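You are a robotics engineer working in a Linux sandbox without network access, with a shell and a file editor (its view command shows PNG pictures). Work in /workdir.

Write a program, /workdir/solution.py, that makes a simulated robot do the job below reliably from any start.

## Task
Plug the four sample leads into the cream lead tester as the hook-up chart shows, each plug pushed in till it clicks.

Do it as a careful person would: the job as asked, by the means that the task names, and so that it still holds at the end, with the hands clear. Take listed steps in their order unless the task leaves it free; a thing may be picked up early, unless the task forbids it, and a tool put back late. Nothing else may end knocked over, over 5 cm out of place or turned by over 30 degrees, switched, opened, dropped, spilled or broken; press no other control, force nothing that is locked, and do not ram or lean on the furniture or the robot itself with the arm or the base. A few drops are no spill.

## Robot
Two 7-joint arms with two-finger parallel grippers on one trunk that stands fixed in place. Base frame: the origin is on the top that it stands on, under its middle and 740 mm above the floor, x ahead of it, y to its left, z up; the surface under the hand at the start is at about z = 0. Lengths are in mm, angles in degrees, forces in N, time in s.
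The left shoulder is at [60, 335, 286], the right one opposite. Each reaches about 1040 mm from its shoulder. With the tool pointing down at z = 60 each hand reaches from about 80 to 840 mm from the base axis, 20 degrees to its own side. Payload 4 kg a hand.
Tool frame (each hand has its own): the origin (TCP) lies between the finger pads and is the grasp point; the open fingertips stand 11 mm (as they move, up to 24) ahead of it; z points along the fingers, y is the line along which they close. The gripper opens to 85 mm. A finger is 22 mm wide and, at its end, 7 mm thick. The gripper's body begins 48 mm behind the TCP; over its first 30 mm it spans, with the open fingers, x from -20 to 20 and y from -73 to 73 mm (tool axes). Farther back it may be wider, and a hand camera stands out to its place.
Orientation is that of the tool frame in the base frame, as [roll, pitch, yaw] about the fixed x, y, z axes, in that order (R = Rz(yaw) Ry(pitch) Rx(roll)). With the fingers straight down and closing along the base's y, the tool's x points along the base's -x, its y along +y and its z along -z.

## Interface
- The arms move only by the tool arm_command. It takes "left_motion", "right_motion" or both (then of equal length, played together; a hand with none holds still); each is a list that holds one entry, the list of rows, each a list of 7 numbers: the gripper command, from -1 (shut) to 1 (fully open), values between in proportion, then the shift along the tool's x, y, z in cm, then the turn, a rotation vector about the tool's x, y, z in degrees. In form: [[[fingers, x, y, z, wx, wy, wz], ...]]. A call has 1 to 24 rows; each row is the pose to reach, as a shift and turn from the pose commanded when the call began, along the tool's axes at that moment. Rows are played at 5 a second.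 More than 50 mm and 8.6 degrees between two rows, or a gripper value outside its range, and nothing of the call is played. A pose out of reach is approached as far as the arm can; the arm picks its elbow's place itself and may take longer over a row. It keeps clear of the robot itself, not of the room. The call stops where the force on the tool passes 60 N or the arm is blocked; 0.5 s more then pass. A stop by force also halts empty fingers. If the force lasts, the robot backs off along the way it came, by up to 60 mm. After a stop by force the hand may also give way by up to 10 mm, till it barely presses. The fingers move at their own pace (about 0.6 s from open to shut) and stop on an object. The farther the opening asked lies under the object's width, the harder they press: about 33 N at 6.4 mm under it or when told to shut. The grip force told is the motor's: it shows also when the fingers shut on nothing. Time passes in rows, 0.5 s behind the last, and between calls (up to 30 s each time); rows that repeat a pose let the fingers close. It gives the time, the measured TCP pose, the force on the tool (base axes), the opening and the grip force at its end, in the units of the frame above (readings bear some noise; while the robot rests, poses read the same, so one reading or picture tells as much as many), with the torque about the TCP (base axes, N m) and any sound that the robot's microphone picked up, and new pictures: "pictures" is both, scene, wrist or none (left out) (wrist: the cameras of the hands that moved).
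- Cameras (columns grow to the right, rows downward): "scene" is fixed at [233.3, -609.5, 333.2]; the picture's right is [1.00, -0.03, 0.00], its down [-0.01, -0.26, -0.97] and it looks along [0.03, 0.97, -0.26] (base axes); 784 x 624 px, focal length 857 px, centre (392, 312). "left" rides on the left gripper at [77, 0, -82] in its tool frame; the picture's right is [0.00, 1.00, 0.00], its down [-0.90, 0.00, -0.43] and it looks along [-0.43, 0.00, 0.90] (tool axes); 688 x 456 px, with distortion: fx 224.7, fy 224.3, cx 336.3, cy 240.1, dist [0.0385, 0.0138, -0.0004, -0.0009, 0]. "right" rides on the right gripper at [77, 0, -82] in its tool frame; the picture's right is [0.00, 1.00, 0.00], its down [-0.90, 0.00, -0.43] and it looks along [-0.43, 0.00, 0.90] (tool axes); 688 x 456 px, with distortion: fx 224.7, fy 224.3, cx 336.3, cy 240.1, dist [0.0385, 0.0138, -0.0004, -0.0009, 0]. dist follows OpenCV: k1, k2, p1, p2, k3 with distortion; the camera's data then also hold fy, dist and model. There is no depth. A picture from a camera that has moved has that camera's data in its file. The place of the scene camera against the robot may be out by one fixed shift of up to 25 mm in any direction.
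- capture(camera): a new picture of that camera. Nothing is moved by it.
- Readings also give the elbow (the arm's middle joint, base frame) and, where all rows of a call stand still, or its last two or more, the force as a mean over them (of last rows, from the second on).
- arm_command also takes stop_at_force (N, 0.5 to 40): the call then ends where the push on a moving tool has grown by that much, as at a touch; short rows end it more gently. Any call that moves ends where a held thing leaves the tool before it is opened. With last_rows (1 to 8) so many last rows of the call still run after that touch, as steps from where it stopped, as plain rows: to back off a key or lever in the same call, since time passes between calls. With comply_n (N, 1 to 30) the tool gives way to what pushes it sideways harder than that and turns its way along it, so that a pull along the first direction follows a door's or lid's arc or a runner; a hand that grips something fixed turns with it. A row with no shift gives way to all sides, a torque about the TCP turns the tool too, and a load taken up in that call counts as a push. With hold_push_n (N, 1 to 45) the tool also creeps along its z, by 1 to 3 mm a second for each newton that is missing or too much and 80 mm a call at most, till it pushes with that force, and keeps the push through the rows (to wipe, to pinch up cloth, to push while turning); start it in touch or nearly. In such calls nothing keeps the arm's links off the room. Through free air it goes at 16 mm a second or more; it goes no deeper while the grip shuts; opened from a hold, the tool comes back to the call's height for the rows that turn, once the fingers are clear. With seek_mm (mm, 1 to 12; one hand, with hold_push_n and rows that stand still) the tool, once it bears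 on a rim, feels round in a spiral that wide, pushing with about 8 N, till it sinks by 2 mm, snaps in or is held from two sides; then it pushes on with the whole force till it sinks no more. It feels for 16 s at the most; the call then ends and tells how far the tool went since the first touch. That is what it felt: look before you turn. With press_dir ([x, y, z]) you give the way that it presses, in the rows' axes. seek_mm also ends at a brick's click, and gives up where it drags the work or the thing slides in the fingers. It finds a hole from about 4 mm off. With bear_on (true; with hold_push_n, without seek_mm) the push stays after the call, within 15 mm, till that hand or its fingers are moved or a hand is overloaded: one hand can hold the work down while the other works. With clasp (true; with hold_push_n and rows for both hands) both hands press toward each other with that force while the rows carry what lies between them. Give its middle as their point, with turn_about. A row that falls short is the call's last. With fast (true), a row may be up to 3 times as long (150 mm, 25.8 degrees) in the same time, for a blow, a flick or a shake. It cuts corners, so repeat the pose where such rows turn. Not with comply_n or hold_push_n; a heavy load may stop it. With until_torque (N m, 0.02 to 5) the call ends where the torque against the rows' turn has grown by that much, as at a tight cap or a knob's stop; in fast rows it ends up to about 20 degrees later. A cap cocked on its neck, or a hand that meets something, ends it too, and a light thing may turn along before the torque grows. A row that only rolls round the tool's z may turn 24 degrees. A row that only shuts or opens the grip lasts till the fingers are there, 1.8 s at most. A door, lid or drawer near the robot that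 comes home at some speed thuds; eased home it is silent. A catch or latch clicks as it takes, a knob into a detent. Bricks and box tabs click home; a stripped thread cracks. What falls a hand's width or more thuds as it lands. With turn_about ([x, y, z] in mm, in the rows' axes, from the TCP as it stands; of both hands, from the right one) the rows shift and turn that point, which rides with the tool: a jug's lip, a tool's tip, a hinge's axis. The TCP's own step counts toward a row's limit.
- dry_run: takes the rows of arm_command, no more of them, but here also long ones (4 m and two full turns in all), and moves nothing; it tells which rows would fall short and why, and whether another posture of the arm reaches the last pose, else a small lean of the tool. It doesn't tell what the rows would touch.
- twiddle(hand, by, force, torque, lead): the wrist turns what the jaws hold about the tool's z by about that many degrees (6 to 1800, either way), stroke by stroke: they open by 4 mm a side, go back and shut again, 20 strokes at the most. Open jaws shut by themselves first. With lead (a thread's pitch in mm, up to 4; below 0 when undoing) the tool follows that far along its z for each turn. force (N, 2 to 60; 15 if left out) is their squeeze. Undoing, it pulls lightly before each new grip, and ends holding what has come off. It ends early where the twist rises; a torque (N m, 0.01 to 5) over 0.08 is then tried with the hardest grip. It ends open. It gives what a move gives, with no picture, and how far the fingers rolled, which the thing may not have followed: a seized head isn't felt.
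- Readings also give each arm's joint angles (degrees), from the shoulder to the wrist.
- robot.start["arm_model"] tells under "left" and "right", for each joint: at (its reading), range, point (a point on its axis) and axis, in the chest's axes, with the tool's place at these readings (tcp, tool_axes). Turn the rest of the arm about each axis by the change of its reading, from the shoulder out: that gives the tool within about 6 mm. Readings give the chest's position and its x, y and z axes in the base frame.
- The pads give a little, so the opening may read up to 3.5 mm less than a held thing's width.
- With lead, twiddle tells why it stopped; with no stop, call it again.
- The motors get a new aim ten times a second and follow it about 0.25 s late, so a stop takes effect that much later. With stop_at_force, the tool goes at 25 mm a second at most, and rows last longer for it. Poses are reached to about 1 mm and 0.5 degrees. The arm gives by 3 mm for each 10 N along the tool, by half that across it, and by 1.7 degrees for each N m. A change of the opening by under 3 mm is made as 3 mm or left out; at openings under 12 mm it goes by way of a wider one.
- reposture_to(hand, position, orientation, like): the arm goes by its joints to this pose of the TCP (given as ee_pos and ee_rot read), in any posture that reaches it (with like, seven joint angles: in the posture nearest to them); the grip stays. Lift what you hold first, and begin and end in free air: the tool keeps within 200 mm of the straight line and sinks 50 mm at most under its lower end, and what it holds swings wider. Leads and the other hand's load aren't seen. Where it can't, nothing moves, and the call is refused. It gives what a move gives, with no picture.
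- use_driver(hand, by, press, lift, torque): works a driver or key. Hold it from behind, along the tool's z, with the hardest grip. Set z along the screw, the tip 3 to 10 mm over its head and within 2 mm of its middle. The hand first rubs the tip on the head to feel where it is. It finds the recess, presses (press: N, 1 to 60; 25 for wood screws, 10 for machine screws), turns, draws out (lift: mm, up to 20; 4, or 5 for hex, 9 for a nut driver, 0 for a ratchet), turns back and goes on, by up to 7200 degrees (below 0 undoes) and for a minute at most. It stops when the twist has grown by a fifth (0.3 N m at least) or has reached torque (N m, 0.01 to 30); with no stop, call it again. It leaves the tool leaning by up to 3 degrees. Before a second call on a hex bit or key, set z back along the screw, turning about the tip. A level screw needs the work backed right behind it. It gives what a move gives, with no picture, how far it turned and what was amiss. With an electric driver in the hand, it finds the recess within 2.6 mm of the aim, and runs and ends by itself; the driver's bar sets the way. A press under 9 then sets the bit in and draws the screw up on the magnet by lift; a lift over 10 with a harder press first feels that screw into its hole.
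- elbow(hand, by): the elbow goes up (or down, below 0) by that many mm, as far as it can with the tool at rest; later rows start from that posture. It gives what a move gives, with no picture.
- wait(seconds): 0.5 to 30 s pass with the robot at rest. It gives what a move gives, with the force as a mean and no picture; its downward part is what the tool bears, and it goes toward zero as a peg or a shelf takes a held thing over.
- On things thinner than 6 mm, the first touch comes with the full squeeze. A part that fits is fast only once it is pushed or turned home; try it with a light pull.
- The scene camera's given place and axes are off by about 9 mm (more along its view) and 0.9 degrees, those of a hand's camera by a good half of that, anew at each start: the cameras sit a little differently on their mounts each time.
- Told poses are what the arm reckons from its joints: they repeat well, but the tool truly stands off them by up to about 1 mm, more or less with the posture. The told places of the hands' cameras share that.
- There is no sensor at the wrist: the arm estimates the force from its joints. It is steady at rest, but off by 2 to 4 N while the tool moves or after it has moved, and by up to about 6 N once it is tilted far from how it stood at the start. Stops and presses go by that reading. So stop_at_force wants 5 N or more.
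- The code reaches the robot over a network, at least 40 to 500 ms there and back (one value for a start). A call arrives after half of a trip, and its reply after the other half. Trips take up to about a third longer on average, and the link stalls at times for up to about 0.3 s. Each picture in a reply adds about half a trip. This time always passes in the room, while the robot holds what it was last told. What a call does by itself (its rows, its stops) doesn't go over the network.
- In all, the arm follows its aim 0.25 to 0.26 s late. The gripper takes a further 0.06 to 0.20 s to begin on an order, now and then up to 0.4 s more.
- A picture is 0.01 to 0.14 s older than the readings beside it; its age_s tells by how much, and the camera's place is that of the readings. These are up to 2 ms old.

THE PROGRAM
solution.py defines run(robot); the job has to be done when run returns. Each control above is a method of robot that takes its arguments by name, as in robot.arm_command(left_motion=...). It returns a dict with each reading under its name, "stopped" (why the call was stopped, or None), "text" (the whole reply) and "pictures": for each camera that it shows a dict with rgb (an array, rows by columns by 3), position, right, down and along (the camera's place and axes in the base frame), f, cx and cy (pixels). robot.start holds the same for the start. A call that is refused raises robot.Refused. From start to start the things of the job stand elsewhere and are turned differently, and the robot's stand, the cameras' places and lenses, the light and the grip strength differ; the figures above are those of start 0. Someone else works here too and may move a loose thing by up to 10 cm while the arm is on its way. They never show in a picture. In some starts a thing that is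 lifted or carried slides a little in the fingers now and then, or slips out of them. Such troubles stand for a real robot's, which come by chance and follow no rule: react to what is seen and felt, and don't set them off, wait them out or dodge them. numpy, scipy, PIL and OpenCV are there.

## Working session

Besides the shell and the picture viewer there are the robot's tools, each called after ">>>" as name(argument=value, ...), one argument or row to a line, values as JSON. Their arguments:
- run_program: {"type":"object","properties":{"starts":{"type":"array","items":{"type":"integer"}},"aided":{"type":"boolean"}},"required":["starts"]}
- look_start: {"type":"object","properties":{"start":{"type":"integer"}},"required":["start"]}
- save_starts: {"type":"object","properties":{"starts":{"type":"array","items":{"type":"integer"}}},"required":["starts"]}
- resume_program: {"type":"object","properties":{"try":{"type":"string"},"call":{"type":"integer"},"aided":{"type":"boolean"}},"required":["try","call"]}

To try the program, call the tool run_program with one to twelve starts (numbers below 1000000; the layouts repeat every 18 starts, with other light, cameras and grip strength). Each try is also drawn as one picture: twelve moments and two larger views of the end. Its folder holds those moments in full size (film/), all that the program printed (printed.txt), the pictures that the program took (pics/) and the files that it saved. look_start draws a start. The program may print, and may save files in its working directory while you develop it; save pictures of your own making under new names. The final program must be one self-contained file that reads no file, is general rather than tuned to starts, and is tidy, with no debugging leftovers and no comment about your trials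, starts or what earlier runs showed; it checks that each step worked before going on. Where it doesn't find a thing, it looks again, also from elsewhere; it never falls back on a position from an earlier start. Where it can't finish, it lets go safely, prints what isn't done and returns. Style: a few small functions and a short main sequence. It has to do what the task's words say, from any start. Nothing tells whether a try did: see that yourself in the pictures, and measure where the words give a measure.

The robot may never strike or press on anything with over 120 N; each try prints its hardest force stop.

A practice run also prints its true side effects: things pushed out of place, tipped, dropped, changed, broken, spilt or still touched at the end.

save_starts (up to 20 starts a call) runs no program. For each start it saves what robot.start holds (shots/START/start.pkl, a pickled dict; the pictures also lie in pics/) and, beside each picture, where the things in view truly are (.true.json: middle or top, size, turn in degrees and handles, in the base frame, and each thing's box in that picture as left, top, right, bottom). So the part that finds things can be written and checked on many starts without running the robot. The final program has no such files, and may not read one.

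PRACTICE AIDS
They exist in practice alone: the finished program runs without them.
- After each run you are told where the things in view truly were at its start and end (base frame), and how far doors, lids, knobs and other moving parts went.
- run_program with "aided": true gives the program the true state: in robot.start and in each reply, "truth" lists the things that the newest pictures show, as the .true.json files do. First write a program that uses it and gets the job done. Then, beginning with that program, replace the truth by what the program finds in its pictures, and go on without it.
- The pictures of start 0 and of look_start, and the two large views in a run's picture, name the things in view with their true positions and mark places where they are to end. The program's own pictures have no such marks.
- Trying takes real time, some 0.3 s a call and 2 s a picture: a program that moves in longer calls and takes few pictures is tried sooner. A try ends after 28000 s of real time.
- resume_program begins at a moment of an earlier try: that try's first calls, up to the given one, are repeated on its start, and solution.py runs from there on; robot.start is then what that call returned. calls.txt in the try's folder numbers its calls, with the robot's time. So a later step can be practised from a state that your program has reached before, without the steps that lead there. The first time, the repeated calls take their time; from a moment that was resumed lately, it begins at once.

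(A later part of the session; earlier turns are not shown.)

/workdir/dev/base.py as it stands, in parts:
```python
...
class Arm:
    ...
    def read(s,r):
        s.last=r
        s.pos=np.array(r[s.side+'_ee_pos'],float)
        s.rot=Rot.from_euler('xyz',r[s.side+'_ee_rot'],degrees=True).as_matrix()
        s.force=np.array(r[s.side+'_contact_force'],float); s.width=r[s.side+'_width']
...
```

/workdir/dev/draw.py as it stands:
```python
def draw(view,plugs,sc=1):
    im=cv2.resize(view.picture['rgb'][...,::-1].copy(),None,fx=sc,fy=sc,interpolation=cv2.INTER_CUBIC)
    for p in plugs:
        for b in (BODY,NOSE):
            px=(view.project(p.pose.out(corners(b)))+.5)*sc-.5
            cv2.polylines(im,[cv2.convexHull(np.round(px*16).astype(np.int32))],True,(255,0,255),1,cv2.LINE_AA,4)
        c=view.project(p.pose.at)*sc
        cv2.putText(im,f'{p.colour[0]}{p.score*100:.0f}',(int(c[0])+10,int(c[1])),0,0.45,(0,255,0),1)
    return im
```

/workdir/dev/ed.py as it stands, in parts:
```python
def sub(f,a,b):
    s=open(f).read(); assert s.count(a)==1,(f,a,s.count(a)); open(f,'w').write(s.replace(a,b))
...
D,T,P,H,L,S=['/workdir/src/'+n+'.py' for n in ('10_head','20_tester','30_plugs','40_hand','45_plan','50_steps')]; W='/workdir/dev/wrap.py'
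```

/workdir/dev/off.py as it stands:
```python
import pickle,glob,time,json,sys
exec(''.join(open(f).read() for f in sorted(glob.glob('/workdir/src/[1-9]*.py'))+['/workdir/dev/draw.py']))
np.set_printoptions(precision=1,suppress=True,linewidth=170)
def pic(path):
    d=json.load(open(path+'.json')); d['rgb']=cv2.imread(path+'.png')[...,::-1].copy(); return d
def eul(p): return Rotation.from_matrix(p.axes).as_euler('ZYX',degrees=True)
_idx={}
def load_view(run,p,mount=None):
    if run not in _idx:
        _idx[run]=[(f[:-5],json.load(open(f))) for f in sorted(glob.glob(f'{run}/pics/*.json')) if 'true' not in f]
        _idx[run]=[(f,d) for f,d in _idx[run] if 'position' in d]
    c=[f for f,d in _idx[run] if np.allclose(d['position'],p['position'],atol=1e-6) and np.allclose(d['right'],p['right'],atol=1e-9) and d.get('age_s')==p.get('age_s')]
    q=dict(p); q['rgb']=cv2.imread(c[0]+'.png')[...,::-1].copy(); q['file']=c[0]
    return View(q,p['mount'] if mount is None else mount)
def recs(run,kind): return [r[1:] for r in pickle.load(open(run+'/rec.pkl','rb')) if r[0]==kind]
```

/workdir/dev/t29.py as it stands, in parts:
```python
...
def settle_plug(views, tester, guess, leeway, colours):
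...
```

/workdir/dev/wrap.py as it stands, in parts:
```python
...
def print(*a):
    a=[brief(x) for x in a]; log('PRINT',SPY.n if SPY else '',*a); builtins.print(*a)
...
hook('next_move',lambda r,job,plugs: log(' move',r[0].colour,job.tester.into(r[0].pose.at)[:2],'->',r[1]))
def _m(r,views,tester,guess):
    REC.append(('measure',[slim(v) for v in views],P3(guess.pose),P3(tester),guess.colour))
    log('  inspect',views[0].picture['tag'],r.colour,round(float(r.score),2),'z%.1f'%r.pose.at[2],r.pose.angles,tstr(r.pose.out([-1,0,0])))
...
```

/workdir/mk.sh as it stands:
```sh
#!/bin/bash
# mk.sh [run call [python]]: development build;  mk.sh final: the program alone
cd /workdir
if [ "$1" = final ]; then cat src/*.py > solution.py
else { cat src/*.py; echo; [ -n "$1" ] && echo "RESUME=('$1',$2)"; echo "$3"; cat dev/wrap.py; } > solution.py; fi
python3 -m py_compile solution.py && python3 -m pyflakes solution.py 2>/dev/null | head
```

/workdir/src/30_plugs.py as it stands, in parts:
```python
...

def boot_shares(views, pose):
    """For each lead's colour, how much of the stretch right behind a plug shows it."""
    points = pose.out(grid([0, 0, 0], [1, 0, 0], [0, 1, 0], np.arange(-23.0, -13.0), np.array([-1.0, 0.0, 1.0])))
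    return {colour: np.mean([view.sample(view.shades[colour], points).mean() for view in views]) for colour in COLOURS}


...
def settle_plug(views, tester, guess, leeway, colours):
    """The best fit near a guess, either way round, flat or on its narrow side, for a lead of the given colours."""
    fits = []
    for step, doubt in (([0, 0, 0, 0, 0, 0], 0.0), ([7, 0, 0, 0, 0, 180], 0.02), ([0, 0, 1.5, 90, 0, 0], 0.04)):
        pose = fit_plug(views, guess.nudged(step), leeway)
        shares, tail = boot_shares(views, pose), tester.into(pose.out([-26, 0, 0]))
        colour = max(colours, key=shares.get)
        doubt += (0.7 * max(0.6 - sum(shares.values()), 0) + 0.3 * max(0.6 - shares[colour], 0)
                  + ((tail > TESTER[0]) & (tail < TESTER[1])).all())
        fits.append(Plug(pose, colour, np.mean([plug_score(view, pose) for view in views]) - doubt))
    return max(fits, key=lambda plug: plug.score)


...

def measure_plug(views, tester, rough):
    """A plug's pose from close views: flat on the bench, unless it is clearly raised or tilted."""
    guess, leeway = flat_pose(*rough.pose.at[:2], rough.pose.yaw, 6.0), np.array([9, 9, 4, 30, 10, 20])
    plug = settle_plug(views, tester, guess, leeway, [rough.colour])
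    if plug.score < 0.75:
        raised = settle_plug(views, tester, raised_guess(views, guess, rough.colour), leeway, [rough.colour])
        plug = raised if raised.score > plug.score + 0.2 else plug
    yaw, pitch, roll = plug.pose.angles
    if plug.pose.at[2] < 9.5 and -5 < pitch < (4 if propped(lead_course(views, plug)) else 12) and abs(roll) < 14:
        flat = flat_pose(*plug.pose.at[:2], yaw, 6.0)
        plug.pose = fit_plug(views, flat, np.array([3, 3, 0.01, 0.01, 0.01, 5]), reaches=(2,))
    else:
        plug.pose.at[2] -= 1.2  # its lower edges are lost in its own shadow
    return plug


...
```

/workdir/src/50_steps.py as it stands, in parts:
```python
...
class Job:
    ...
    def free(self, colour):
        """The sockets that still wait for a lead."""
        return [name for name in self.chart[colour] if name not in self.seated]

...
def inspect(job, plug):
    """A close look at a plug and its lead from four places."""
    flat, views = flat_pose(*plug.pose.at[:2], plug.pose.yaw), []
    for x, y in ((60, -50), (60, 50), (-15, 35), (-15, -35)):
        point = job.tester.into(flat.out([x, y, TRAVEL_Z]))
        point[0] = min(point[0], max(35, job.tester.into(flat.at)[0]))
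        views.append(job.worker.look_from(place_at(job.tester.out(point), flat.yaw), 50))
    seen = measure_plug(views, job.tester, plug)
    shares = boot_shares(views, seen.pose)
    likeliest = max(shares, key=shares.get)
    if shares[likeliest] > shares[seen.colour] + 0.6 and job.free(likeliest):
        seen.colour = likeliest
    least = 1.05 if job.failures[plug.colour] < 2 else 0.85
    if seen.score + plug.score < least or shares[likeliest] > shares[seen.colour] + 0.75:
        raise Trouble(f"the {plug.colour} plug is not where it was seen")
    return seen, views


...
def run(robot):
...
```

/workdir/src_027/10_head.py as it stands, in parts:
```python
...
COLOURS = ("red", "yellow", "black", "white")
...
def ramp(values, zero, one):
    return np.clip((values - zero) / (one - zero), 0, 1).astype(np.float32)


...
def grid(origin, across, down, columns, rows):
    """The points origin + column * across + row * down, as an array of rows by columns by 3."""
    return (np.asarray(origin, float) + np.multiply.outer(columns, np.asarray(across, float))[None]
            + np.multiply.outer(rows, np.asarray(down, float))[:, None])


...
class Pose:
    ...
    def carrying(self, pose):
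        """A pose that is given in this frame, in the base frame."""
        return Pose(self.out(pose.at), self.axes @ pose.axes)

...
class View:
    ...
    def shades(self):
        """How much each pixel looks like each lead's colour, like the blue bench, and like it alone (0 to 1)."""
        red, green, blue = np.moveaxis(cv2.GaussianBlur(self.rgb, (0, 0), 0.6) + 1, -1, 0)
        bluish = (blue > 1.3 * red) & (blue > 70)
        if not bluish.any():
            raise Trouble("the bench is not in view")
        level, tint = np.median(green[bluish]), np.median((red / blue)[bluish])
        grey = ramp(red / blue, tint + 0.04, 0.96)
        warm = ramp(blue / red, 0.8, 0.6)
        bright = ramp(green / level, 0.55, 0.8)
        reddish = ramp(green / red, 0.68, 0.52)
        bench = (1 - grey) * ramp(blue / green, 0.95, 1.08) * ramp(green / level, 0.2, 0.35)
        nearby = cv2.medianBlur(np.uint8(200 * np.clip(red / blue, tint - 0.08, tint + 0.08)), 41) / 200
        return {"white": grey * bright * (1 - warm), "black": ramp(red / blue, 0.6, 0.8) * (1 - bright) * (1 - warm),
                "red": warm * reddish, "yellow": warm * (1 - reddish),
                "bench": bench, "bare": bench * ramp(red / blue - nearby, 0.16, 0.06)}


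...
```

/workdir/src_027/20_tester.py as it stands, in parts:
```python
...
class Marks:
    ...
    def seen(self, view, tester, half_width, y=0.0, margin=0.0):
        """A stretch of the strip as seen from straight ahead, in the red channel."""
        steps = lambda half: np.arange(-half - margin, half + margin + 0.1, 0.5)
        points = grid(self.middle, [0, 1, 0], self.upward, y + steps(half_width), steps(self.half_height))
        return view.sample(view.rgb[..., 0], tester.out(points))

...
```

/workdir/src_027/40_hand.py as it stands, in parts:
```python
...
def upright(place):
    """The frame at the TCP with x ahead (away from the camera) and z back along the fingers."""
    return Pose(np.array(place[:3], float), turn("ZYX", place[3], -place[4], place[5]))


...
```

View /workdir/v/a.png

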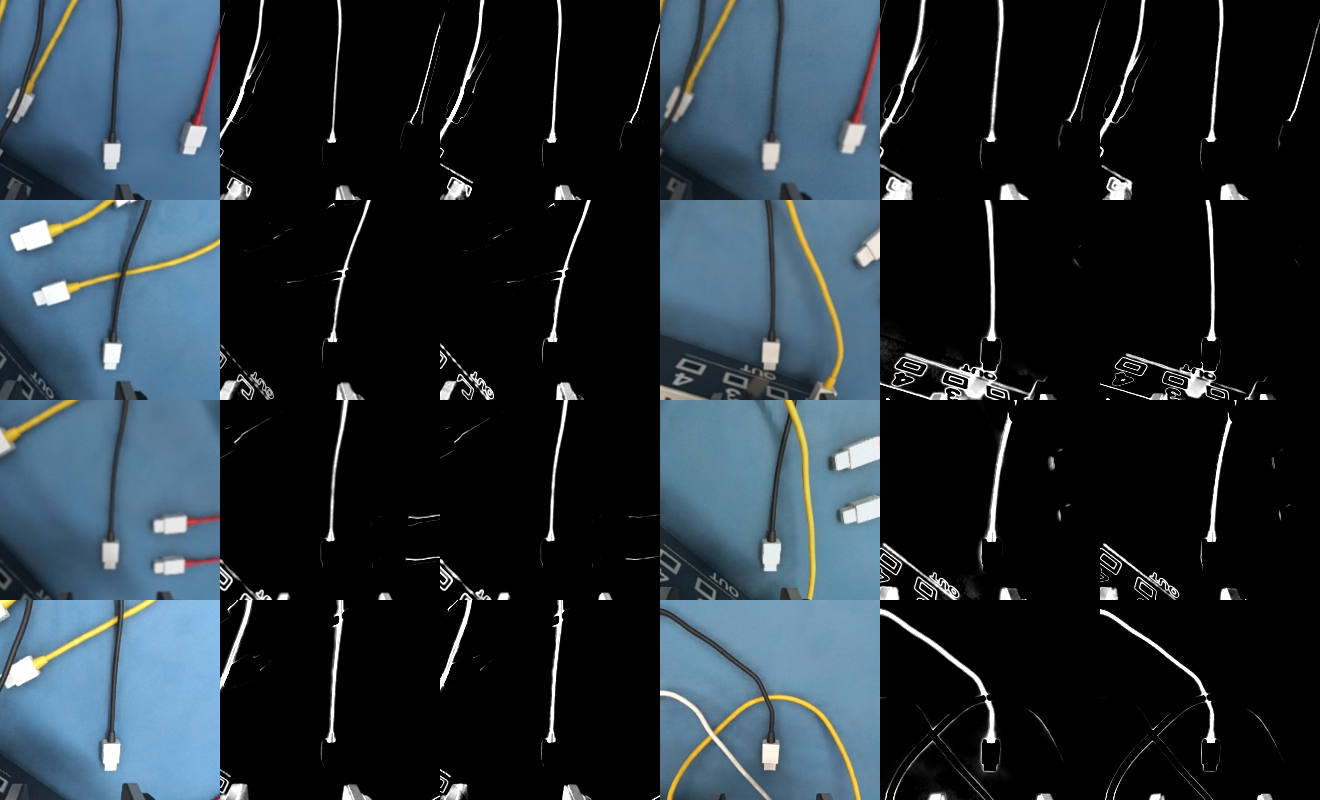

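```bash
cd /workdir && cat dev/ed.py && cat > /tmp/e.py <<'E'
exec(open('dev/ed.py').read())
sub(D,'''        return {"white": grey * bright * (1 - warm), "black": ramp(red / blue, 0.6, 0.8) * (1 - bright) * (1 - warm),
                "red": warm * reddish, "yellow": warm * (1 - reddish),
                "bench": bench, "bare": bench * ramp(red / blue - nearby, 0.16, 0.06)}''',
'''        dark = ramp(red / blue - nearby, 0.06, 0.2) * ramp(red / level, 0.85, 0.65) * (1 - bright)
        return {"white": grey * bright * (1 - warm), "black": dark * (1 - warm),
                "red": warm * reddish, "yellow": warm * (1 - reddish),
                "bench": bench, "bare": bench * ramp(red / blue - nearby, 0.16, 0.06)}''')
sub(P,'''def boot_shares(views, pose):
    """For each lead's colour, how much of the stretch right behind a plug shows it."""
    points = pose.out(grid([0, 0, 0], [1, 0, 0], [0, 1, 0], np.arange(-23.0, -13.0), np.array([-1.0, 0.0, 1.0])))
''','''def colour_shares(views, pose, stretch=(-23.0, -13.0)):
    """For each lead's colour, how much of a stretch along a plug's axis shows it; by default, of the boot."""
    points = pose.out(grid([0, 0, 0], [1, 0, 0], [0, 1, 0], np.arange(*stretch), np.array([-1.0, 0.0, 1.0])))
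''')
sub(P,'''        colour = max(colours, key=shares.get)
        doubt += (0.7 * max(0.6 - sum(shares.values()), 0) + 0.3 * max(0.6 - shares[colour], 0)
''','''        colour = max(colours, key=shares.get)
        behind, ahead = (colour_shares(views, pose, stretch) for stretch in ((-34.0, -13.0), (13.0, 34.0)))
        doubt += (0.7 * max(0.6 - sum(shares.values()), 0) + 0.3 * max(0.6 - shares[colour], 0)
                  + 0.4 * max(max(ahead.values()) - behind[colour] + 0.15, 0)
''')
sub(P,'''def measure_plug(views, tester, rough):''','''def measure_plug(views, tester, rough, colours):''')
sub(P,'''    plug = settle_plug(views, tester, guess, leeway, [rough.colour])
''','''    plug = settle_plug(views, tester, guess, leeway, colours)
''')
sub(P,'''        plug = raised if raised.score > plug.score + 0.2 else plug
''','''        plug = raised if raised.score > plug.score + 0.2 else plug
    shares = colour_shares(views, plug.pose)
    if shares[plug.colour] < shares[rough.colour] + 0.6:  # another lead may just cross the boot
        plug.colour = rough.colour
''')
sub(S,'''    seen = measure_plug(views, job.tester, plug)
    shares = boot_shares(views, seen.pose)
    likeliest = max(shares, key=shares.get)
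    if shares[likeliest] > shares[seen.colour] + 0.6 and job.free(likeliest):
        seen.colour = likeliest
    least = 1.05 if job.failures[plug.colour] < 2 else 0.85
    if seen.score + plug.score < least or shares[likeliest] > shares[seen.colour] + 0.75:
''','''    seen = measure_plug(views, job.tester, plug, [colour for colour in COLOURS if job.free(colour)])
    shares = colour_shares(views, seen.pose)
    least = 1.05 if job.failures[plug.colour] < 2 else 0.85
    if seen.score + plug.score < least or max(shares.values()) > shares[seen.colour] + 0.75:
''')
sub(W,'def _m(r,views,tester,guess):','def _m(r,views,tester,guess,cols):')
E
python3 /tmp/e.py && sed -i 's/boot_shares/colour_shares/g' src/*.py && ./mk.sh && cat > dev/t33.py <<'E'
exec(open('dev/off.py').read())
from multiprocessing import Pool
cv2.setNumThreads(1)
def one(run):
    out=[]; G=recs(run,'grasp')
    for p,act,now,T,name,w in recs(run,'aim'):
        v=load_view(run,p); s=colour_shares([v],upright(act).carrying(Pose(*now))); col={'1':'yellow','A':'yellow','2':'red','C':'red','3':'white','D':'white','4':'black','B':'black'}[name]
        out.append((run[5:],p['tag'],col,s[col],max(x for c,x in s.items() if c!=col)))
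    return out
with Pool(2) as P: R=sum(P.map(one,sorted(glob.glob('runs/02[2478]_*')),1),[])
for c in COLOURS:
    a=np.array([r[3:] for r in R if r[2]==c]); print(c,len(a),np.percentile(a[:,0],[0,5,25,50]).round(2).tolist(),np.percentile(a[:,1],[50,95,100]).round(2).tolist())
for r in R:
    if r[3]<r[4]+.25: print(*r[:3],'%.2f %.2f'%r[3:])
E
OMP_NUM_THREADS=1 python3 dev/t33.py
```

```text
def sub(f,a,b):
    s=open(f).read(); assert s.count(a)==1,(f,a,s.count(a)); open(f,'w').write(s.replace(a,b))
def cut(f,a,b,new):
    s=open(f).read(); i=s.index(a); j=s.index(b,i) if b else len(s); open(f,'w').write(s[:i]+new+s[j:])
D,T,P,H,L,S=['/workdir/src/'+n+'.py' for n in ('10_head','20_tester','30_plugs','40_hand','45_plan','50_steps')]; W='/workdir/dev/wrap.py'
red 64 [0.94, 0.97, 1.0, 1.0] [0.0, 0.02, 0.06]
yellow 70 [0.82, 1.0, 1.0, 1.0] [0.0, 0.0, 0.18]
black 58 [0.81, 0.88, 0.94, 0.98] [0.0, 0.0, 0.01]
white 73 [0.32, 0.73, 0.94, 1.0] [0.0, 0.18, 0.5]
027_start61 p113 white 0.32 0.50
```

>>> run_program(
  starts=[79,95,91,80,86,89,81,88,97,82],
  aided=true,
)

```text
start 79: the program ran to its end; ended at 1080 s after 397 calls; force stops 0; side effects: none; picture: runs/029_start79/film.png
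truly, at the start (base frame, mm): red sample lead middle [371.0, 184.0, 3.0]; red lead plug middle [449.0, 240.0, 6.0], turned -67.0 degrees; red lead plug middle [466.0, 200.0, 6.0], turned -67.0 degrees; black sample lead middle [252.0, 79.0, 3.0]; black lead plug middle [348.0, 90.0, 6.0], turned -96.0 degrees; black lead plug middle [343.0, 47.0, 6.0], turned -96.0 degrees; yellow sample lead middle [257.0, -33.0, 7.0]; yellow lead plug middle [354.0, -30.0, 6.0], turned -104.0 degrees; yellow lead plug middle [343.0, -72.0, 6.0], turned -104.0 degrees; white sample lead middle [169.0, -79.0, 3.0]; white lead plug middle [264.0, -62.0, 6.0], turned -93.0 degrees; white lead plug middle [262.0, -106.0, 6.0], turned -93.0 degrees; cream lead tester middle [459.0, -49.0, 40.0], turned -87.0 degrees; hook-up chart middle [599.0, 26.0, 140.0], turned -88.0 degrees; green terminal block middle [383.0, -335.0, 20.0], turned -90.0 degrees; orange fuse carrier middle [335.0, -335.0, 20.0], turned -90.0 degrees
truly, at the end (base frame, mm): red sample lead middle [337.0, -54.0, 37.0]; red lead plug middle [408.0, -156.0, 45.0], turned -88.0 degrees; red lead plug middle [399.0, 53.0, 45.0], turned -87.0 degrees; black sample lead middle [316.0, -79.0, 26.0]; black lead plug middle [402.0, -18.0, 45.0], turned -87.0 degrees; black lead plug middle [406.0, -121.0, 45.0], turned -87.0 degrees; yellow sample lead middle [319.0, 0.0, 24.0]; yellow lead plug middle [398.0, 89.0, 45.0], turned -87.0 degrees; yellow lead plug middle [405.0, -84.0, 44.0], turned -90.0 degrees; white sample lead middle [331.0, -94.0, 29.0]; white lead plug middle [401.0, 17.0, 45.0], turned -86.0 degrees; white lead plug middle [410.0, -192.0, 45.0], turned -89.0 degrees; blue relay board middle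 [335.0, -435.0, 22.0], turned -90.0 degrees; blue relay board middle [287.0, -435.0, 22.0], turned -90.0 degrees; orange terminal block middle [383.0, -435.0, 20.0], turned -90.0 degrees; leaflet middle [569.0, -640.0, 133.0], turned -90.0 degrees
All four leads are plugged in.

start 95: the program ran to its end; ended at 1012 s after 395 calls; force stops 0; side effects: none; picture: runs/029_start95/film.png
truly, at the start (base frame, mm): red sample lead middle [194.0, 173.0, 3.0]; red lead plug middle [265.0, 238.0, 6.0], turned -61.0 degrees; red lead plug middle [287.0, 200.0, 6.0], turned -61.0 degrees; black sample lead middle [260.0, 78.0, 4.0]; black lead plug middle [333.0, 142.0, 6.0], turned -61.0 degrees; black lead plug middle [351.0, 103.0, 6.0], turned -61.0 degrees; yellow sample lead middle [257.0, 23.0, 4.0]; yellow lead plug middle [347.0, 51.0, 6.0], turned -86.0 degrees; yellow lead plug middle [354.0, 14.0, 6.0], turned -83.0 degrees; white sample lead middle [277.0, -104.0, 3.0]; white lead plug middle [357.0, -51.0, 6.0], turned -69.0 degrees; white lead plug middle [372.0, -92.0, 6.0], turned -69.0 degrees; brown wire reel middle [620.0, 454.0, 25.0], turned -90.0 degrees; orange wire reel middle [632.0, 532.0, 25.0], turned -90.0 degrees; cream lead tester middle [450.0, 120.0, 40.0], turned -92.0 degrees; green wire reel middle [620.0, 610.0, 25.0], turned -90.0 degrees
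truly, at the end (base frame, mm): red sample lead middle [319.0, 125.0, 32.0]; red lead plug middle [399.0, 226.0, 45.0], turned -90.0 degrees; red lead plug middle [390.0, 17.0, 45.0], turned -94.0 degrees; black sample lead middle [308.0, 99.0, 22.0]; black lead plug middle [396.0, 155.0, 45.0], turned -92.0 degrees; black lead plug middle [392.0, 53.0, 45.0], turned -94.0 degrees; yellow sample lead middle [313.0, 181.0, 28.0]; yellow lead plug middle [400.0, 263.0, 45.0], turned -91.0 degrees; yellow lead plug middle [392.0, 90.0, 45.0], turned -95.0 degrees; white sample lead middle [317.0, 89.0, 33.0]; white lead plug middle [397.0, 191.0, 45.0], turned -91.0 degrees; white lead plug middle [388.0, -19.0, 44.0], turned -92.0 degrees; green controller board middle [310.0, -540.0, 16.0], turned -90.0 degrees; leaflet middle [569.0, -540.0, 133.0], turned -90.0 degrees; blue relay board middle [335.0, -335.0, 22.0], turned -90.0 degrees; blue relay board middle [287.0, -335.0, 22.0], turned -90.0 degrees
All four leads are plugged in.

start 91: the program ran to its end; ended at 908 s after 333 calls; force stops 0; side effects: none; picture: runs/029_start91/film.png
truly, at the start (base frame, mm): red sample lead middle [256.0, 61.0, 4.0]; red lead plug middle [314.0, 138.0, 6.0], turned -52.0 degrees; red lead plug middle [343.0, 104.0, 6.0], turned -49.0 degrees; black sample lead middle [251.0, 30.0, 5.0]; black lead plug middle [345.0, 32.0, 7.0], turned -100.0 degrees; black lead plug middle [341.0, -1.0, 6.0], turned -98.0 degrees; yellow sample lead middle [248.0, -80.0, 3.0]; yellow lead plug middle [340.0, -48.0, 6.0], turned -84.0 degrees; yellow lead plug middle [344.0, -92.0, 6.0], turned -84.0 degrees; white sample lead middle [265.0, -217.0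, 3.0]; white lead plug middle [354.0, -181.0, 6.0], turned -81.0 degrees; white lead plug middle [361.0, -224.0, 6.0], turned -81.0 degrees; cream lead tester middle [443.0, -24.0, 40.0], turned -91.0 degrees; hook-up chart middle [618.0, -32.0, 140.0], turned -75.0 degrees; green terminal block middle [383.0, -335.0, 20.0], turned -90.0 degrees; orange fuse carrier middle [335.0, -335.0, 20.0], turned -90.0 degrees
truly, at the end (base frame, mm): red sample lead middle [314.0, -20.0, 31.0]; red lead plug middle [389.0, 82.0, 45.0], turned -90.0 degrees; red lead plug middle [386.0, -128.0, 45.0], turned -92.0 degrees; black sample lead middle [304.0, -20.0, 25.0]; black lead plug middle [388.0, 10.0, 45.0], turned -91.0 degrees; black lead plug middle [386.0, -91.0, 45.0], turned -93.0 degrees; yellow sample lead middle [305.0, 23.0, 27.0]; yellow lead plug middle [388.0, 117.0, 45.0], turned -88.0 degrees; yellow lead plug middle [387.0, -56.0, 45.0], turned -90.0 degrees; white sample lead middle [311.0, -58.0, 33.0]; white lead plug middle [388.0, 46.0, 45.0], turned -90.0 degrees; white lead plug middle [384.0, -164.0, 45.0], turned -90.0 degrees; blue relay board middle [335.0, -435.0, 22.0], turned -90.0 degrees; blue relay board middle [287.0, -435.0, 22.0], turned -90.0 degrees; orange terminal block middle [383.0, -435.0, 20.0], turned -90.0 degrees; leaflet middle [569.0, -640.0, 133.0], turned -90.0 degrees
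All four leads are plugged in.

start 80: the program ran to its end; ended at 175 s after 54 calls; force stops 0; side effects: none; picture: runs/029_start80/film.png
truly, at the start (base frame, mm): red sample lead middle [232.0, 28.0, 3.0]; red lead plug middle [297.0, 99.0, 6.0], turned -56.0 degrees; red lead plug middle [322.0, 62.0, 6.0], turned -56.0 degrees; black sample lead middle [223.0, -58.0, 6.0]; black lead plug middle [300.0, 5.0, 6.0], turned -63.0 degrees; black lead plug middle [317.0, -45.0, 7.0], turned -67.0 degrees; yellow sample lead middle [252.0, -72.0, 4.0]; yellow lead plug middle [348.0, -87.0, 6.0], turned -111.0 degrees; yellow lead plug middle [330.0, -127.0, 6.0], turned -114.0 degrees; white sample lead middle [228.0, -276.0, 3.0]; white lead plug middle [305.0, -218.0, 6.0], turned -66.0 degrees; white lead plug middle [323.0, -258.0, 6.0], turned -66.0 degrees; green terminal block middle [383.0, -385.0, 20.0], turned -90.0 degrees; red lamp board middle [383.0, -435.0, 24.0], turned -90.0 degrees; orange fuse carrier middle [335.0, -385.0, 20.0], turned -90.0 degrees; green lamp board middle [335.0, -435.0, 24.0], turned -90.0 degrees
truly, at the end (base frame, mm): red sample lead middle [232.0, 28.0, 3.0]; red lead plug middle [297.0, 99.0, 6.0], turned -56.0 degrees; red lead plug middle [322.0, 62.0, 6.0], turned -56.0 degrees; black sample lead middle [223.0, -58.0, 6.0]; black lead plug middle [300.0, 5.0, 6.0], turned -63.0 degrees; black lead plug middle [317.0, -45.0, 7.0], turned -67.0 degrees; yellow sample lead middle [252.0, -72.0, 4.0]; yellow lead plug middle [348.0, -87.0, 6.0], turned -111.0 degrees; yellow lead plug middle [330.0, -127.0, 6.0], turned -114.0 degrees; white sample lead middle [228.0, -276.0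, 3.0]; white lead plug middle [305.0, -218.0, 6.0], turned -66.0 degrees; white lead plug middle [323.0, -258.0, 6.0], turned -66.0 degrees; blue relay board middle [335.0, -485.0, 22.0], turned -90.0 degrees; blue relay board middle [287.0, -485.0, 22.0], turned -90.0 degrees; orange terminal block middle [383.0, -485.0, 20.0], turned -90.0 degrees; green lamp board middle [335.0, -435.0, 24.0], turned -90.0 degrees
too few sockets are in view
Not done: no plug is home in socket 1, 2, 3, 4, A, B, C, D.

start 86: the program ran to its end; ended at 992 s after 397 calls; force stops 0; side effects: none; picture: runs/029_start86/film.png
truly, at the start (base frame, mm): red sample lead middle [279.0, 119.0, 3.0]; red lead plug middle [366.0, 161.0, 6.0], turned -77.0 degrees; red lead plug middle [375.0, 118.0, 6.0], turned -77.0 degrees; black sample lead middle [164.0, -29.0, 4.0]; black lead plug middle [256.0, 5.0, 6.0], turned -83.0 degrees; black lead plug middle [259.0, -41.0, 8.0], turned -82.0 degrees; yellow sample lead middle [221.0, -67.0, 3.0]; yellow lead plug middle [317.0, -71.0, 6.0], turned -106.0 degrees; yellow lead plug middle [306.0, -113.0, 6.0], turned -107.0 degrees; white sample lead middle [167.0, -194.0, 3.0]; white lead plug middle [260.0, -169.0, 6.0], turned -88.0 degrees; white lead plug middle [261.0, -213.0, 6.0], turned -88.0 degrees; hook-up chart middle [571.0, -95.0, 140.0], turned -91.0 degrees; cream lead tester middle [410.0, -78.0, 40.0], turned -87.0 degrees; red lamp board middle [333.0, -435.0, 24.0], turned -90.0 degrees; green terminal block middle [333.0, -385.0, 20.0], turned -90.0 degrees
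truly, at the end (base frame, mm): red sample lead middle [289.0, -84.0, 40.0]; red lead plug middle [360.0, -186.0, 45.0], turned -87.0 degrees; red lead plug middle [349.0, 24.0, 45.0], turned -87.0 degrees; black sample lead middle [271.0, -77.0, 26.0]; black lead plug middle [352.0, -48.0, 44.0], turned -87.0 degrees; black lead plug middle [357.0, -150.0, 45.0], turned -88.0 degrees; yellow sample lead middle [270.0, -30.0, 24.0]; yellow lead plug middle [347.0, 60.0, 45.0], turned -86.0 degrees; yellow lead plug middle [356.0, -113.0, 45.0], turned -89.0 degrees; white sample lead middle [280.0, -121.0, 32.0]; white lead plug middle [351.0, -13.0, 45.0], turned -85.0 degrees; white lead plug middle [361.0, -221.0, 45.0], turned -89.0 degrees; orange terminal block middle [333.0, -485.0, 20.0], turned -90.0 degrees; blue relay board middle [285.0, -485.0, 22.0], turned -90.0 degrees; red lamp board middle [333.0, -435.0, 24.0], turned -90.0 degrees; blue relay board middle [237.0, -485.0, 22.0], turned -90.0 degrees
All four leads are plugged in.

start 89: the program ran to its end; ended at 945 s after 371 calls; force stops 0; side effects: none; picture: runs/029_start89/film.png
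truly, at the start (base frame, mm): red sample lead middle [222.0, 202.0, 3.0]; red lead plug middle [314.0, 172.0, 6.0], turned -121.0 degrees; red lead plug middle [291.0, 134.0, 6.0], turned -121.0 degrees; black sample lead middle [262.0, 72.0, 3.0]; black lead plug middle [358.0, 78.0, 6.0], turned -99.0 degrees; black lead plug middle [351.0, 35.0, 6.0], turned -99.0 degrees; yellow sample lead middle [220.0, -93.0, 3.0]; yellow lead plug middle [302.0, -41.0, 6.0], turned -71.0 degrees; yellow lead plug middle [317.0, -82.0, 6.0], turned -71.0 degrees; white sample lead middle [362.0, -258.0, 3.0]; white lead plug middle [449.0, -216.0, 6.0], turned -77.0 degrees; white lead plug middle [459.0, -259.0, 6.0], turned -77.0 degrees; cream lead tester middle [460.0, -13.0, 40.0], turned -93.0 degrees; hook-up chart middle [630.0, -84.0, 140.0], turned -98.0 degrees; green terminal block middle [383.0, -335.0, 20.0], turned -90.0 degrees; orange fuse carrier middle [335.0, -335.0, 20.0], turned -90.0 degrees
truly, at the end (base frame, mm): red sample lead middle [341.0, -7.0, 38.0]; red lead plug middle [399.0, -115.0, 45.0], turned -94.0 degrees; red lead plug middle [410.0, 94.0, 45.0], turned -92.0 degrees; black sample lead middle [320.0, -5.0, 25.0]; black lead plug middle [406.0, 23.0, 45.0], turned -94.0 degrees; black lead plug middle [400.0, -79.0, 45.0], turned -96.0 degrees; yellow sample lead middle [323.0, 40.0, 31.0]; yellow lead plug middle [412.0, 130.0, 45.0], turned -91.0 degrees; yellow lead plug middle [402.0, -43.0, 44.0], turned -93.0 degrees; white sample lead middle [339.0, -43.0, 37.0]; white lead plug middle [397.0, -151.0, 45.0], turned -94.0 degrees; white lead plug middle [408.0, 58.0, 45.0], turned -93.0 degrees; blue relay board middle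 [335.0, -435.0, 22.0], turned -90.0 degrees; blue relay board middle [287.0, -435.0, 22.0], turned -90.0 degrees; orange terminal block middle [383.0, -435.0, 20.0], turned -90.0 degrees; leaflet middle [569.0, -640.0, 133.0], turned -90.0 degrees
All four leads are plugged in.

start 81: the program ran to its end; ended at 1005 s after 337 calls; force stops 0; side effects: none; picture: runs/029_start81/film.png
truly, at the start (base frame, mm): red sample lead middle [191.0, 74.0, 3.0]; red lead plug middle [284.0, 100.0, 6.0], turned -87.0 degrees; red lead plug middle [286.0, 56.0, 6.0], turned -87.0 degrees; black sample lead middle [280.0, 26.0, 3.0]; black lead plug middle [376.0, 47.0, 6.0], turned -96.0 degrees; black lead plug middle [372.0, 4.0, 6.0], turned -96.0 degrees; yellow sample lead middle [229.0, -93.0, 3.0]; yellow lead plug middle [325.0, -104.0, 6.0], turned -110.0 degrees; yellow lead plug middle [310.0, -145.0, 6.0], turned -110.0 degrees; white sample lead middle [312.0, -230.0, 3.0]; white lead plug middle [408.0, -233.0, 6.0], turned -105.0 degrees; white lead plug middle [397.0, -276.0, 6.0], turned -105.0 degrees; hook-up chart middle [592.0, 46.0, 140.0], turned -90.0 degrees; cream lead tester middle [464.0, -38.0, 40.0], turned -91.0 degrees; green terminal block middle [383.0, -385.0, 20.0], turned -90.0 degrees; red lamp board middle [383.0, -435.0, 24.0], turned -90.0 degrees
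truly, at the end (base frame, mm): red sample lead middle [332.0, -37.0, 33.0]; red lead plug middle [408.0, 67.0, 45.0], turned -88.0 degrees; red lead plug middle [407.0, -142.0, 45.0], turned -92.0 degrees; black sample lead middle [323.0, -41.0, 25.0]; black lead plug middle [408.0, -4.0, 45.0], turned -91.0 degrees; black lead plug middle [407.0, -106.0, 45.0], turned -93.0 degrees; yellow sample lead middle [326.0, 6.0, 29.0]; yellow lead plug middle [409.0, 103.0, 45.0], turned -89.0 degrees; yellow lead plug middle [408.0, -71.0, 45.0], turned -90.0 degrees; white sample lead middle [342.0, -71.0, 35.0]; white lead plug middle [406.0, -178.0, 45.0], turned -93.0 degrees; white lead plug middle [409.0, 31.0, 45.0], turned -90.0 degrees; blue relay board middle [335.0, -485.0, 22.0], turned -90.0 degrees; blue relay board middle [287.0, -485.0, 22.0], turned -90.0 degrees; orange terminal block middle [383.0, -485.0, 20.0], turned -90.0 degrees; green lamp board middle [335.0, -435.0, 24.0], turned -90.0 degrees
All four leads are plugged in.

start 88: the program ran to its end; ended at 943 s after 363 calls; force stops 0; side effects: none; picture: runs/029_start88/film.png
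truly, at the start (base frame, mm): red sample lead middle [205.0, 203.0, 3.0]; red lead plug middle [302.0, 206.0, 6.0], turned -101.0 degrees; red lead plug middle [293.0, 163.0, 6.0], turned -101.0 degrees; black sample lead middle [187.0, 22.0, 3.0]; black lead plug middle [280.0, 49.0, 6.0], turned -86.0 degrees; black lead plug middle [283.0, 5.0, 6.0], turned -87.0 degrees; yellow sample lead middle [191.0, -46.0, 3.0]; yellow lead plug middle [288.0, -57.0, 6.0], turned -110.0 degrees; yellow lead plug middle [273.0, -98.0, 6.0], turned -111.0 degrees; white sample lead middle [219.0, -199.0, 3.0]; white lead plug middle [306.0, -157.0, 6.0], turned -77.0 degrees; white lead plug middle [316.0, -200.0, 6.0], turned -77.0 degrees; hook-up chart middle [560.0, -20.0, 140.0], turned -98.0 degrees; cream lead tester middle [405.0, 14.0, 40.0], turned -88.0 degrees; green terminal block middle [333.0, -335.0, 20.0], turned -90.0 degrees; brown wire reel middle [570.0, 354.0, 25.0], turned -90.0 degrees
truly, at the end (base frame, mm): red sample lead middle [286.0, 11.0, 42.0]; red lead plug middle [352.0, -92.0, 45.0], turned -91.0 degrees; red lead plug middle [347.0, 117.0, 45.0], turned -87.0 degrees; black sample lead middle [262.0, -3.0, 22.0]; black lead plug middle [349.0, 45.0, 45.0], turned -88.0 degrees; black lead plug middle [352.0, -56.0, 45.0], turned -88.0 degrees; yellow sample lead middle [266.0, 63.0, 27.0]; yellow lead plug middle [346.0, 153.0, 45.0], turned -87.0 degrees; yellow lead plug middle [351.0, -20.0, 45.0], turned -89.0 degrees; white sample lead middle [275.0, -24.0, 35.0]; white lead plug middle [348.0, 81.0, 45.0], turned -88.0 degrees; white lead plug middle [354.0, -128.0, 46.0], turned -88.0 degrees; leaflet middle [519.0, -640.0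, 133.0], turned -90.0 degrees; orange terminal block middle [333.0, -435.0, 20.0], turned -90.0 degrees; blue relay board middle [285.0, -435.0, 22.0], turned -90.0 degrees; blue relay board middle [237.0, -435.0, 22.0], turned -90.0 degrees
All four leads are plugged in.

start 97: the program ran to its end; ended at 1040 s after 415 calls; force stops 0; side effects: none; picture: runs/029_start97/film.png
truly, at the start (base frame, mm): red sample lead middle [371.0, 184.0, 3.0]; red lead plug middle [449.0, 240.0, 6.0], turned -67.0 degrees; red lead plug middle [466.0, 200.0, 6.0], turned -67.0 degrees; black sample lead middle [252.0, 79.0, 3.0]; black lead plug middle [348.0, 90.0, 6.0], turned -96.0 degrees; black lead plug middle [343.0, 47.0, 6.0], turned -96.0 degrees; yellow sample lead middle [257.0, -33.0, 7.0]; yellow lead plug middle [354.0, -30.0, 6.0], turned -104.0 degrees; yellow lead plug middle [343.0, -72.0, 6.0], turned -104.0 degrees; white sample lead middle [169.0, -79.0, 3.0]; white lead plug middle [264.0, -62.0, 6.0], turned -93.0 degrees; white lead plug middle [262.0, -106.0, 6.0], turned -93.0 degrees; hook-up chart middle [599.0, 26.0, 140.0], turned -88.0 degrees; green terminal block middle [383.0, -335.0, 20.0], turned -90.0 degrees; orange fuse carrier middle [335.0, -335.0, 20.0], turned -90.0 degrees; cream lead tester middle [459.0, -49.0, 40.0], turned -87.0 degrees
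truly, at the end (base frame, mm): red sample lead middle [336.0, -54.0, 35.0]; red lead plug middle [408.0, -156.0, 44.0], turned -87.0 degrees; red lead plug middle [399.0, 53.0, 45.0], turned -87.0 degrees; black sample lead middle [316.0, -79.0, 26.0]; black lead plug middle [402.0, -18.0, 45.0], turned -88.0 degrees; black lead plug middle [407.0, -120.0, 45.0], turned -87.0 degrees; yellow sample lead middle [320.0, -2.0, 25.0]; yellow lead plug middle [398.0, 89.0, 45.0], turned -86.0 degrees; yellow lead plug middle [405.0, -84.0, 45.0], turned -88.0 degrees; white sample lead middle [330.0, -94.0, 29.0]; white lead plug middle [400.0, 17.0, 45.0], turned -85.0 degrees; white lead plug middle [410.0, -192.0, 45.0], turned -89.0 degrees; blue relay board middle [335.0, -435.0, 22.0], turned -90.0 degrees; blue relay board middle [287.0, -435.0, 22.0], turned -90.0 degrees; orange terminal block middle [383.0, -435.0, 20.0], turned -90.0 degrees; leaflet middle [569.0, -640.0, 133.0], turned -90.0 degrees
the plug has slid too far in the fingers
All four leads are plugged in.

start 82: the program ran to its end; ended at 1387 s after 538 calls; force stops 0; side effects: none; picture: runs/029_start82/film.png
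truly, at the start (base frame, mm): red sample lead middle [250.0, 144.0, 3.0]; red lead plug middle [347.0, 136.0, 6.0], turned -108.0 degrees; red lead plug middle [333.0, 94.0, 6.0], turned -108.0 degrees; black sample lead middle [272.0, 48.0, 3.0]; black lead plug middle [361.0, 12.0, 6.0], turned -125.0 degrees; black lead plug middle [336.0, -24.0, 6.0], turned -125.0 degrees; yellow sample lead middle [221.0, -69.0, 3.0]; yellow lead plug middle [317.0, -76.0, 6.0], turned -107.0 degrees; yellow lead plug middle [304.0, -118.0, 6.0], turned -107.0 degrees; white sample lead middle [365.0, -276.0, 3.0]; white lead plug middle [460.0, -260.0, 6.0], turned -94.0 degrees; white lead plug middle [457.0, -304.0, 6.0], turned -94.0 degrees; green terminal block middle [383.0, -385.0, 20.0], turned -90.0 degrees; red lamp board middle [383.0, -435.0, 24.0], turned -90.0 degrees; orange terminal block middle [383.0, -485.0, 20.0], turned -90.0 degrees; orange fuse carrier middle [335.0, -385.0, 20.0], turned -90.0 degrees
truly, at the end (base frame, mm): red sample lead middle [337.0, -76.0, 39.0]; red lead plug middle [412.0, -178.0, 45.0], turned -86.0 degrees; red lead plug middle [396.0, 31.0, 45.0], turned -85.0 degrees; black sample lead middle [328.0, -72.0, 31.0]; black lead plug middle [402.0, -41.0, 45.0], turned -86.0 degrees; black lead plug middle [409.0, -142.0, 45.0], turned -87.0 degrees; yellow sample lead middle [317.0, -33.0, 30.0]; yellow lead plug middle [393.0, 66.0, 45.0], turned -83.0 degrees; yellow lead plug middle [407.0, -106.0, 45.0], turned -86.0 degrees; white sample lead middle [332.0, -107.0, 36.0]; white lead plug middle [399.0, -5.0, 46.0], turned -86.0 degrees; white lead plug middle [415.0, -214.0, 45.0], turned -86.0 degrees; blue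 relay board middle [335.0, -485.0, 22.0], turned -90.0 degrees; blue relay board middle [287.0, -485.0, 22.0], turned -90.0 degrees; orange terminal block middle [383.0, -485.0, 20.0], turned -90.0 degrees; green lamp board middle [335.0, -435.0, 24.0], turned -90.0 degrees
the plug has slid too far in the fingers
the left hand did not get to its place (row 10 (left hand): the held thing left the tool)
the left hand did not get to its place (row 9 (left hand): the held thing left the tool)
All four leads are plugged in.
```

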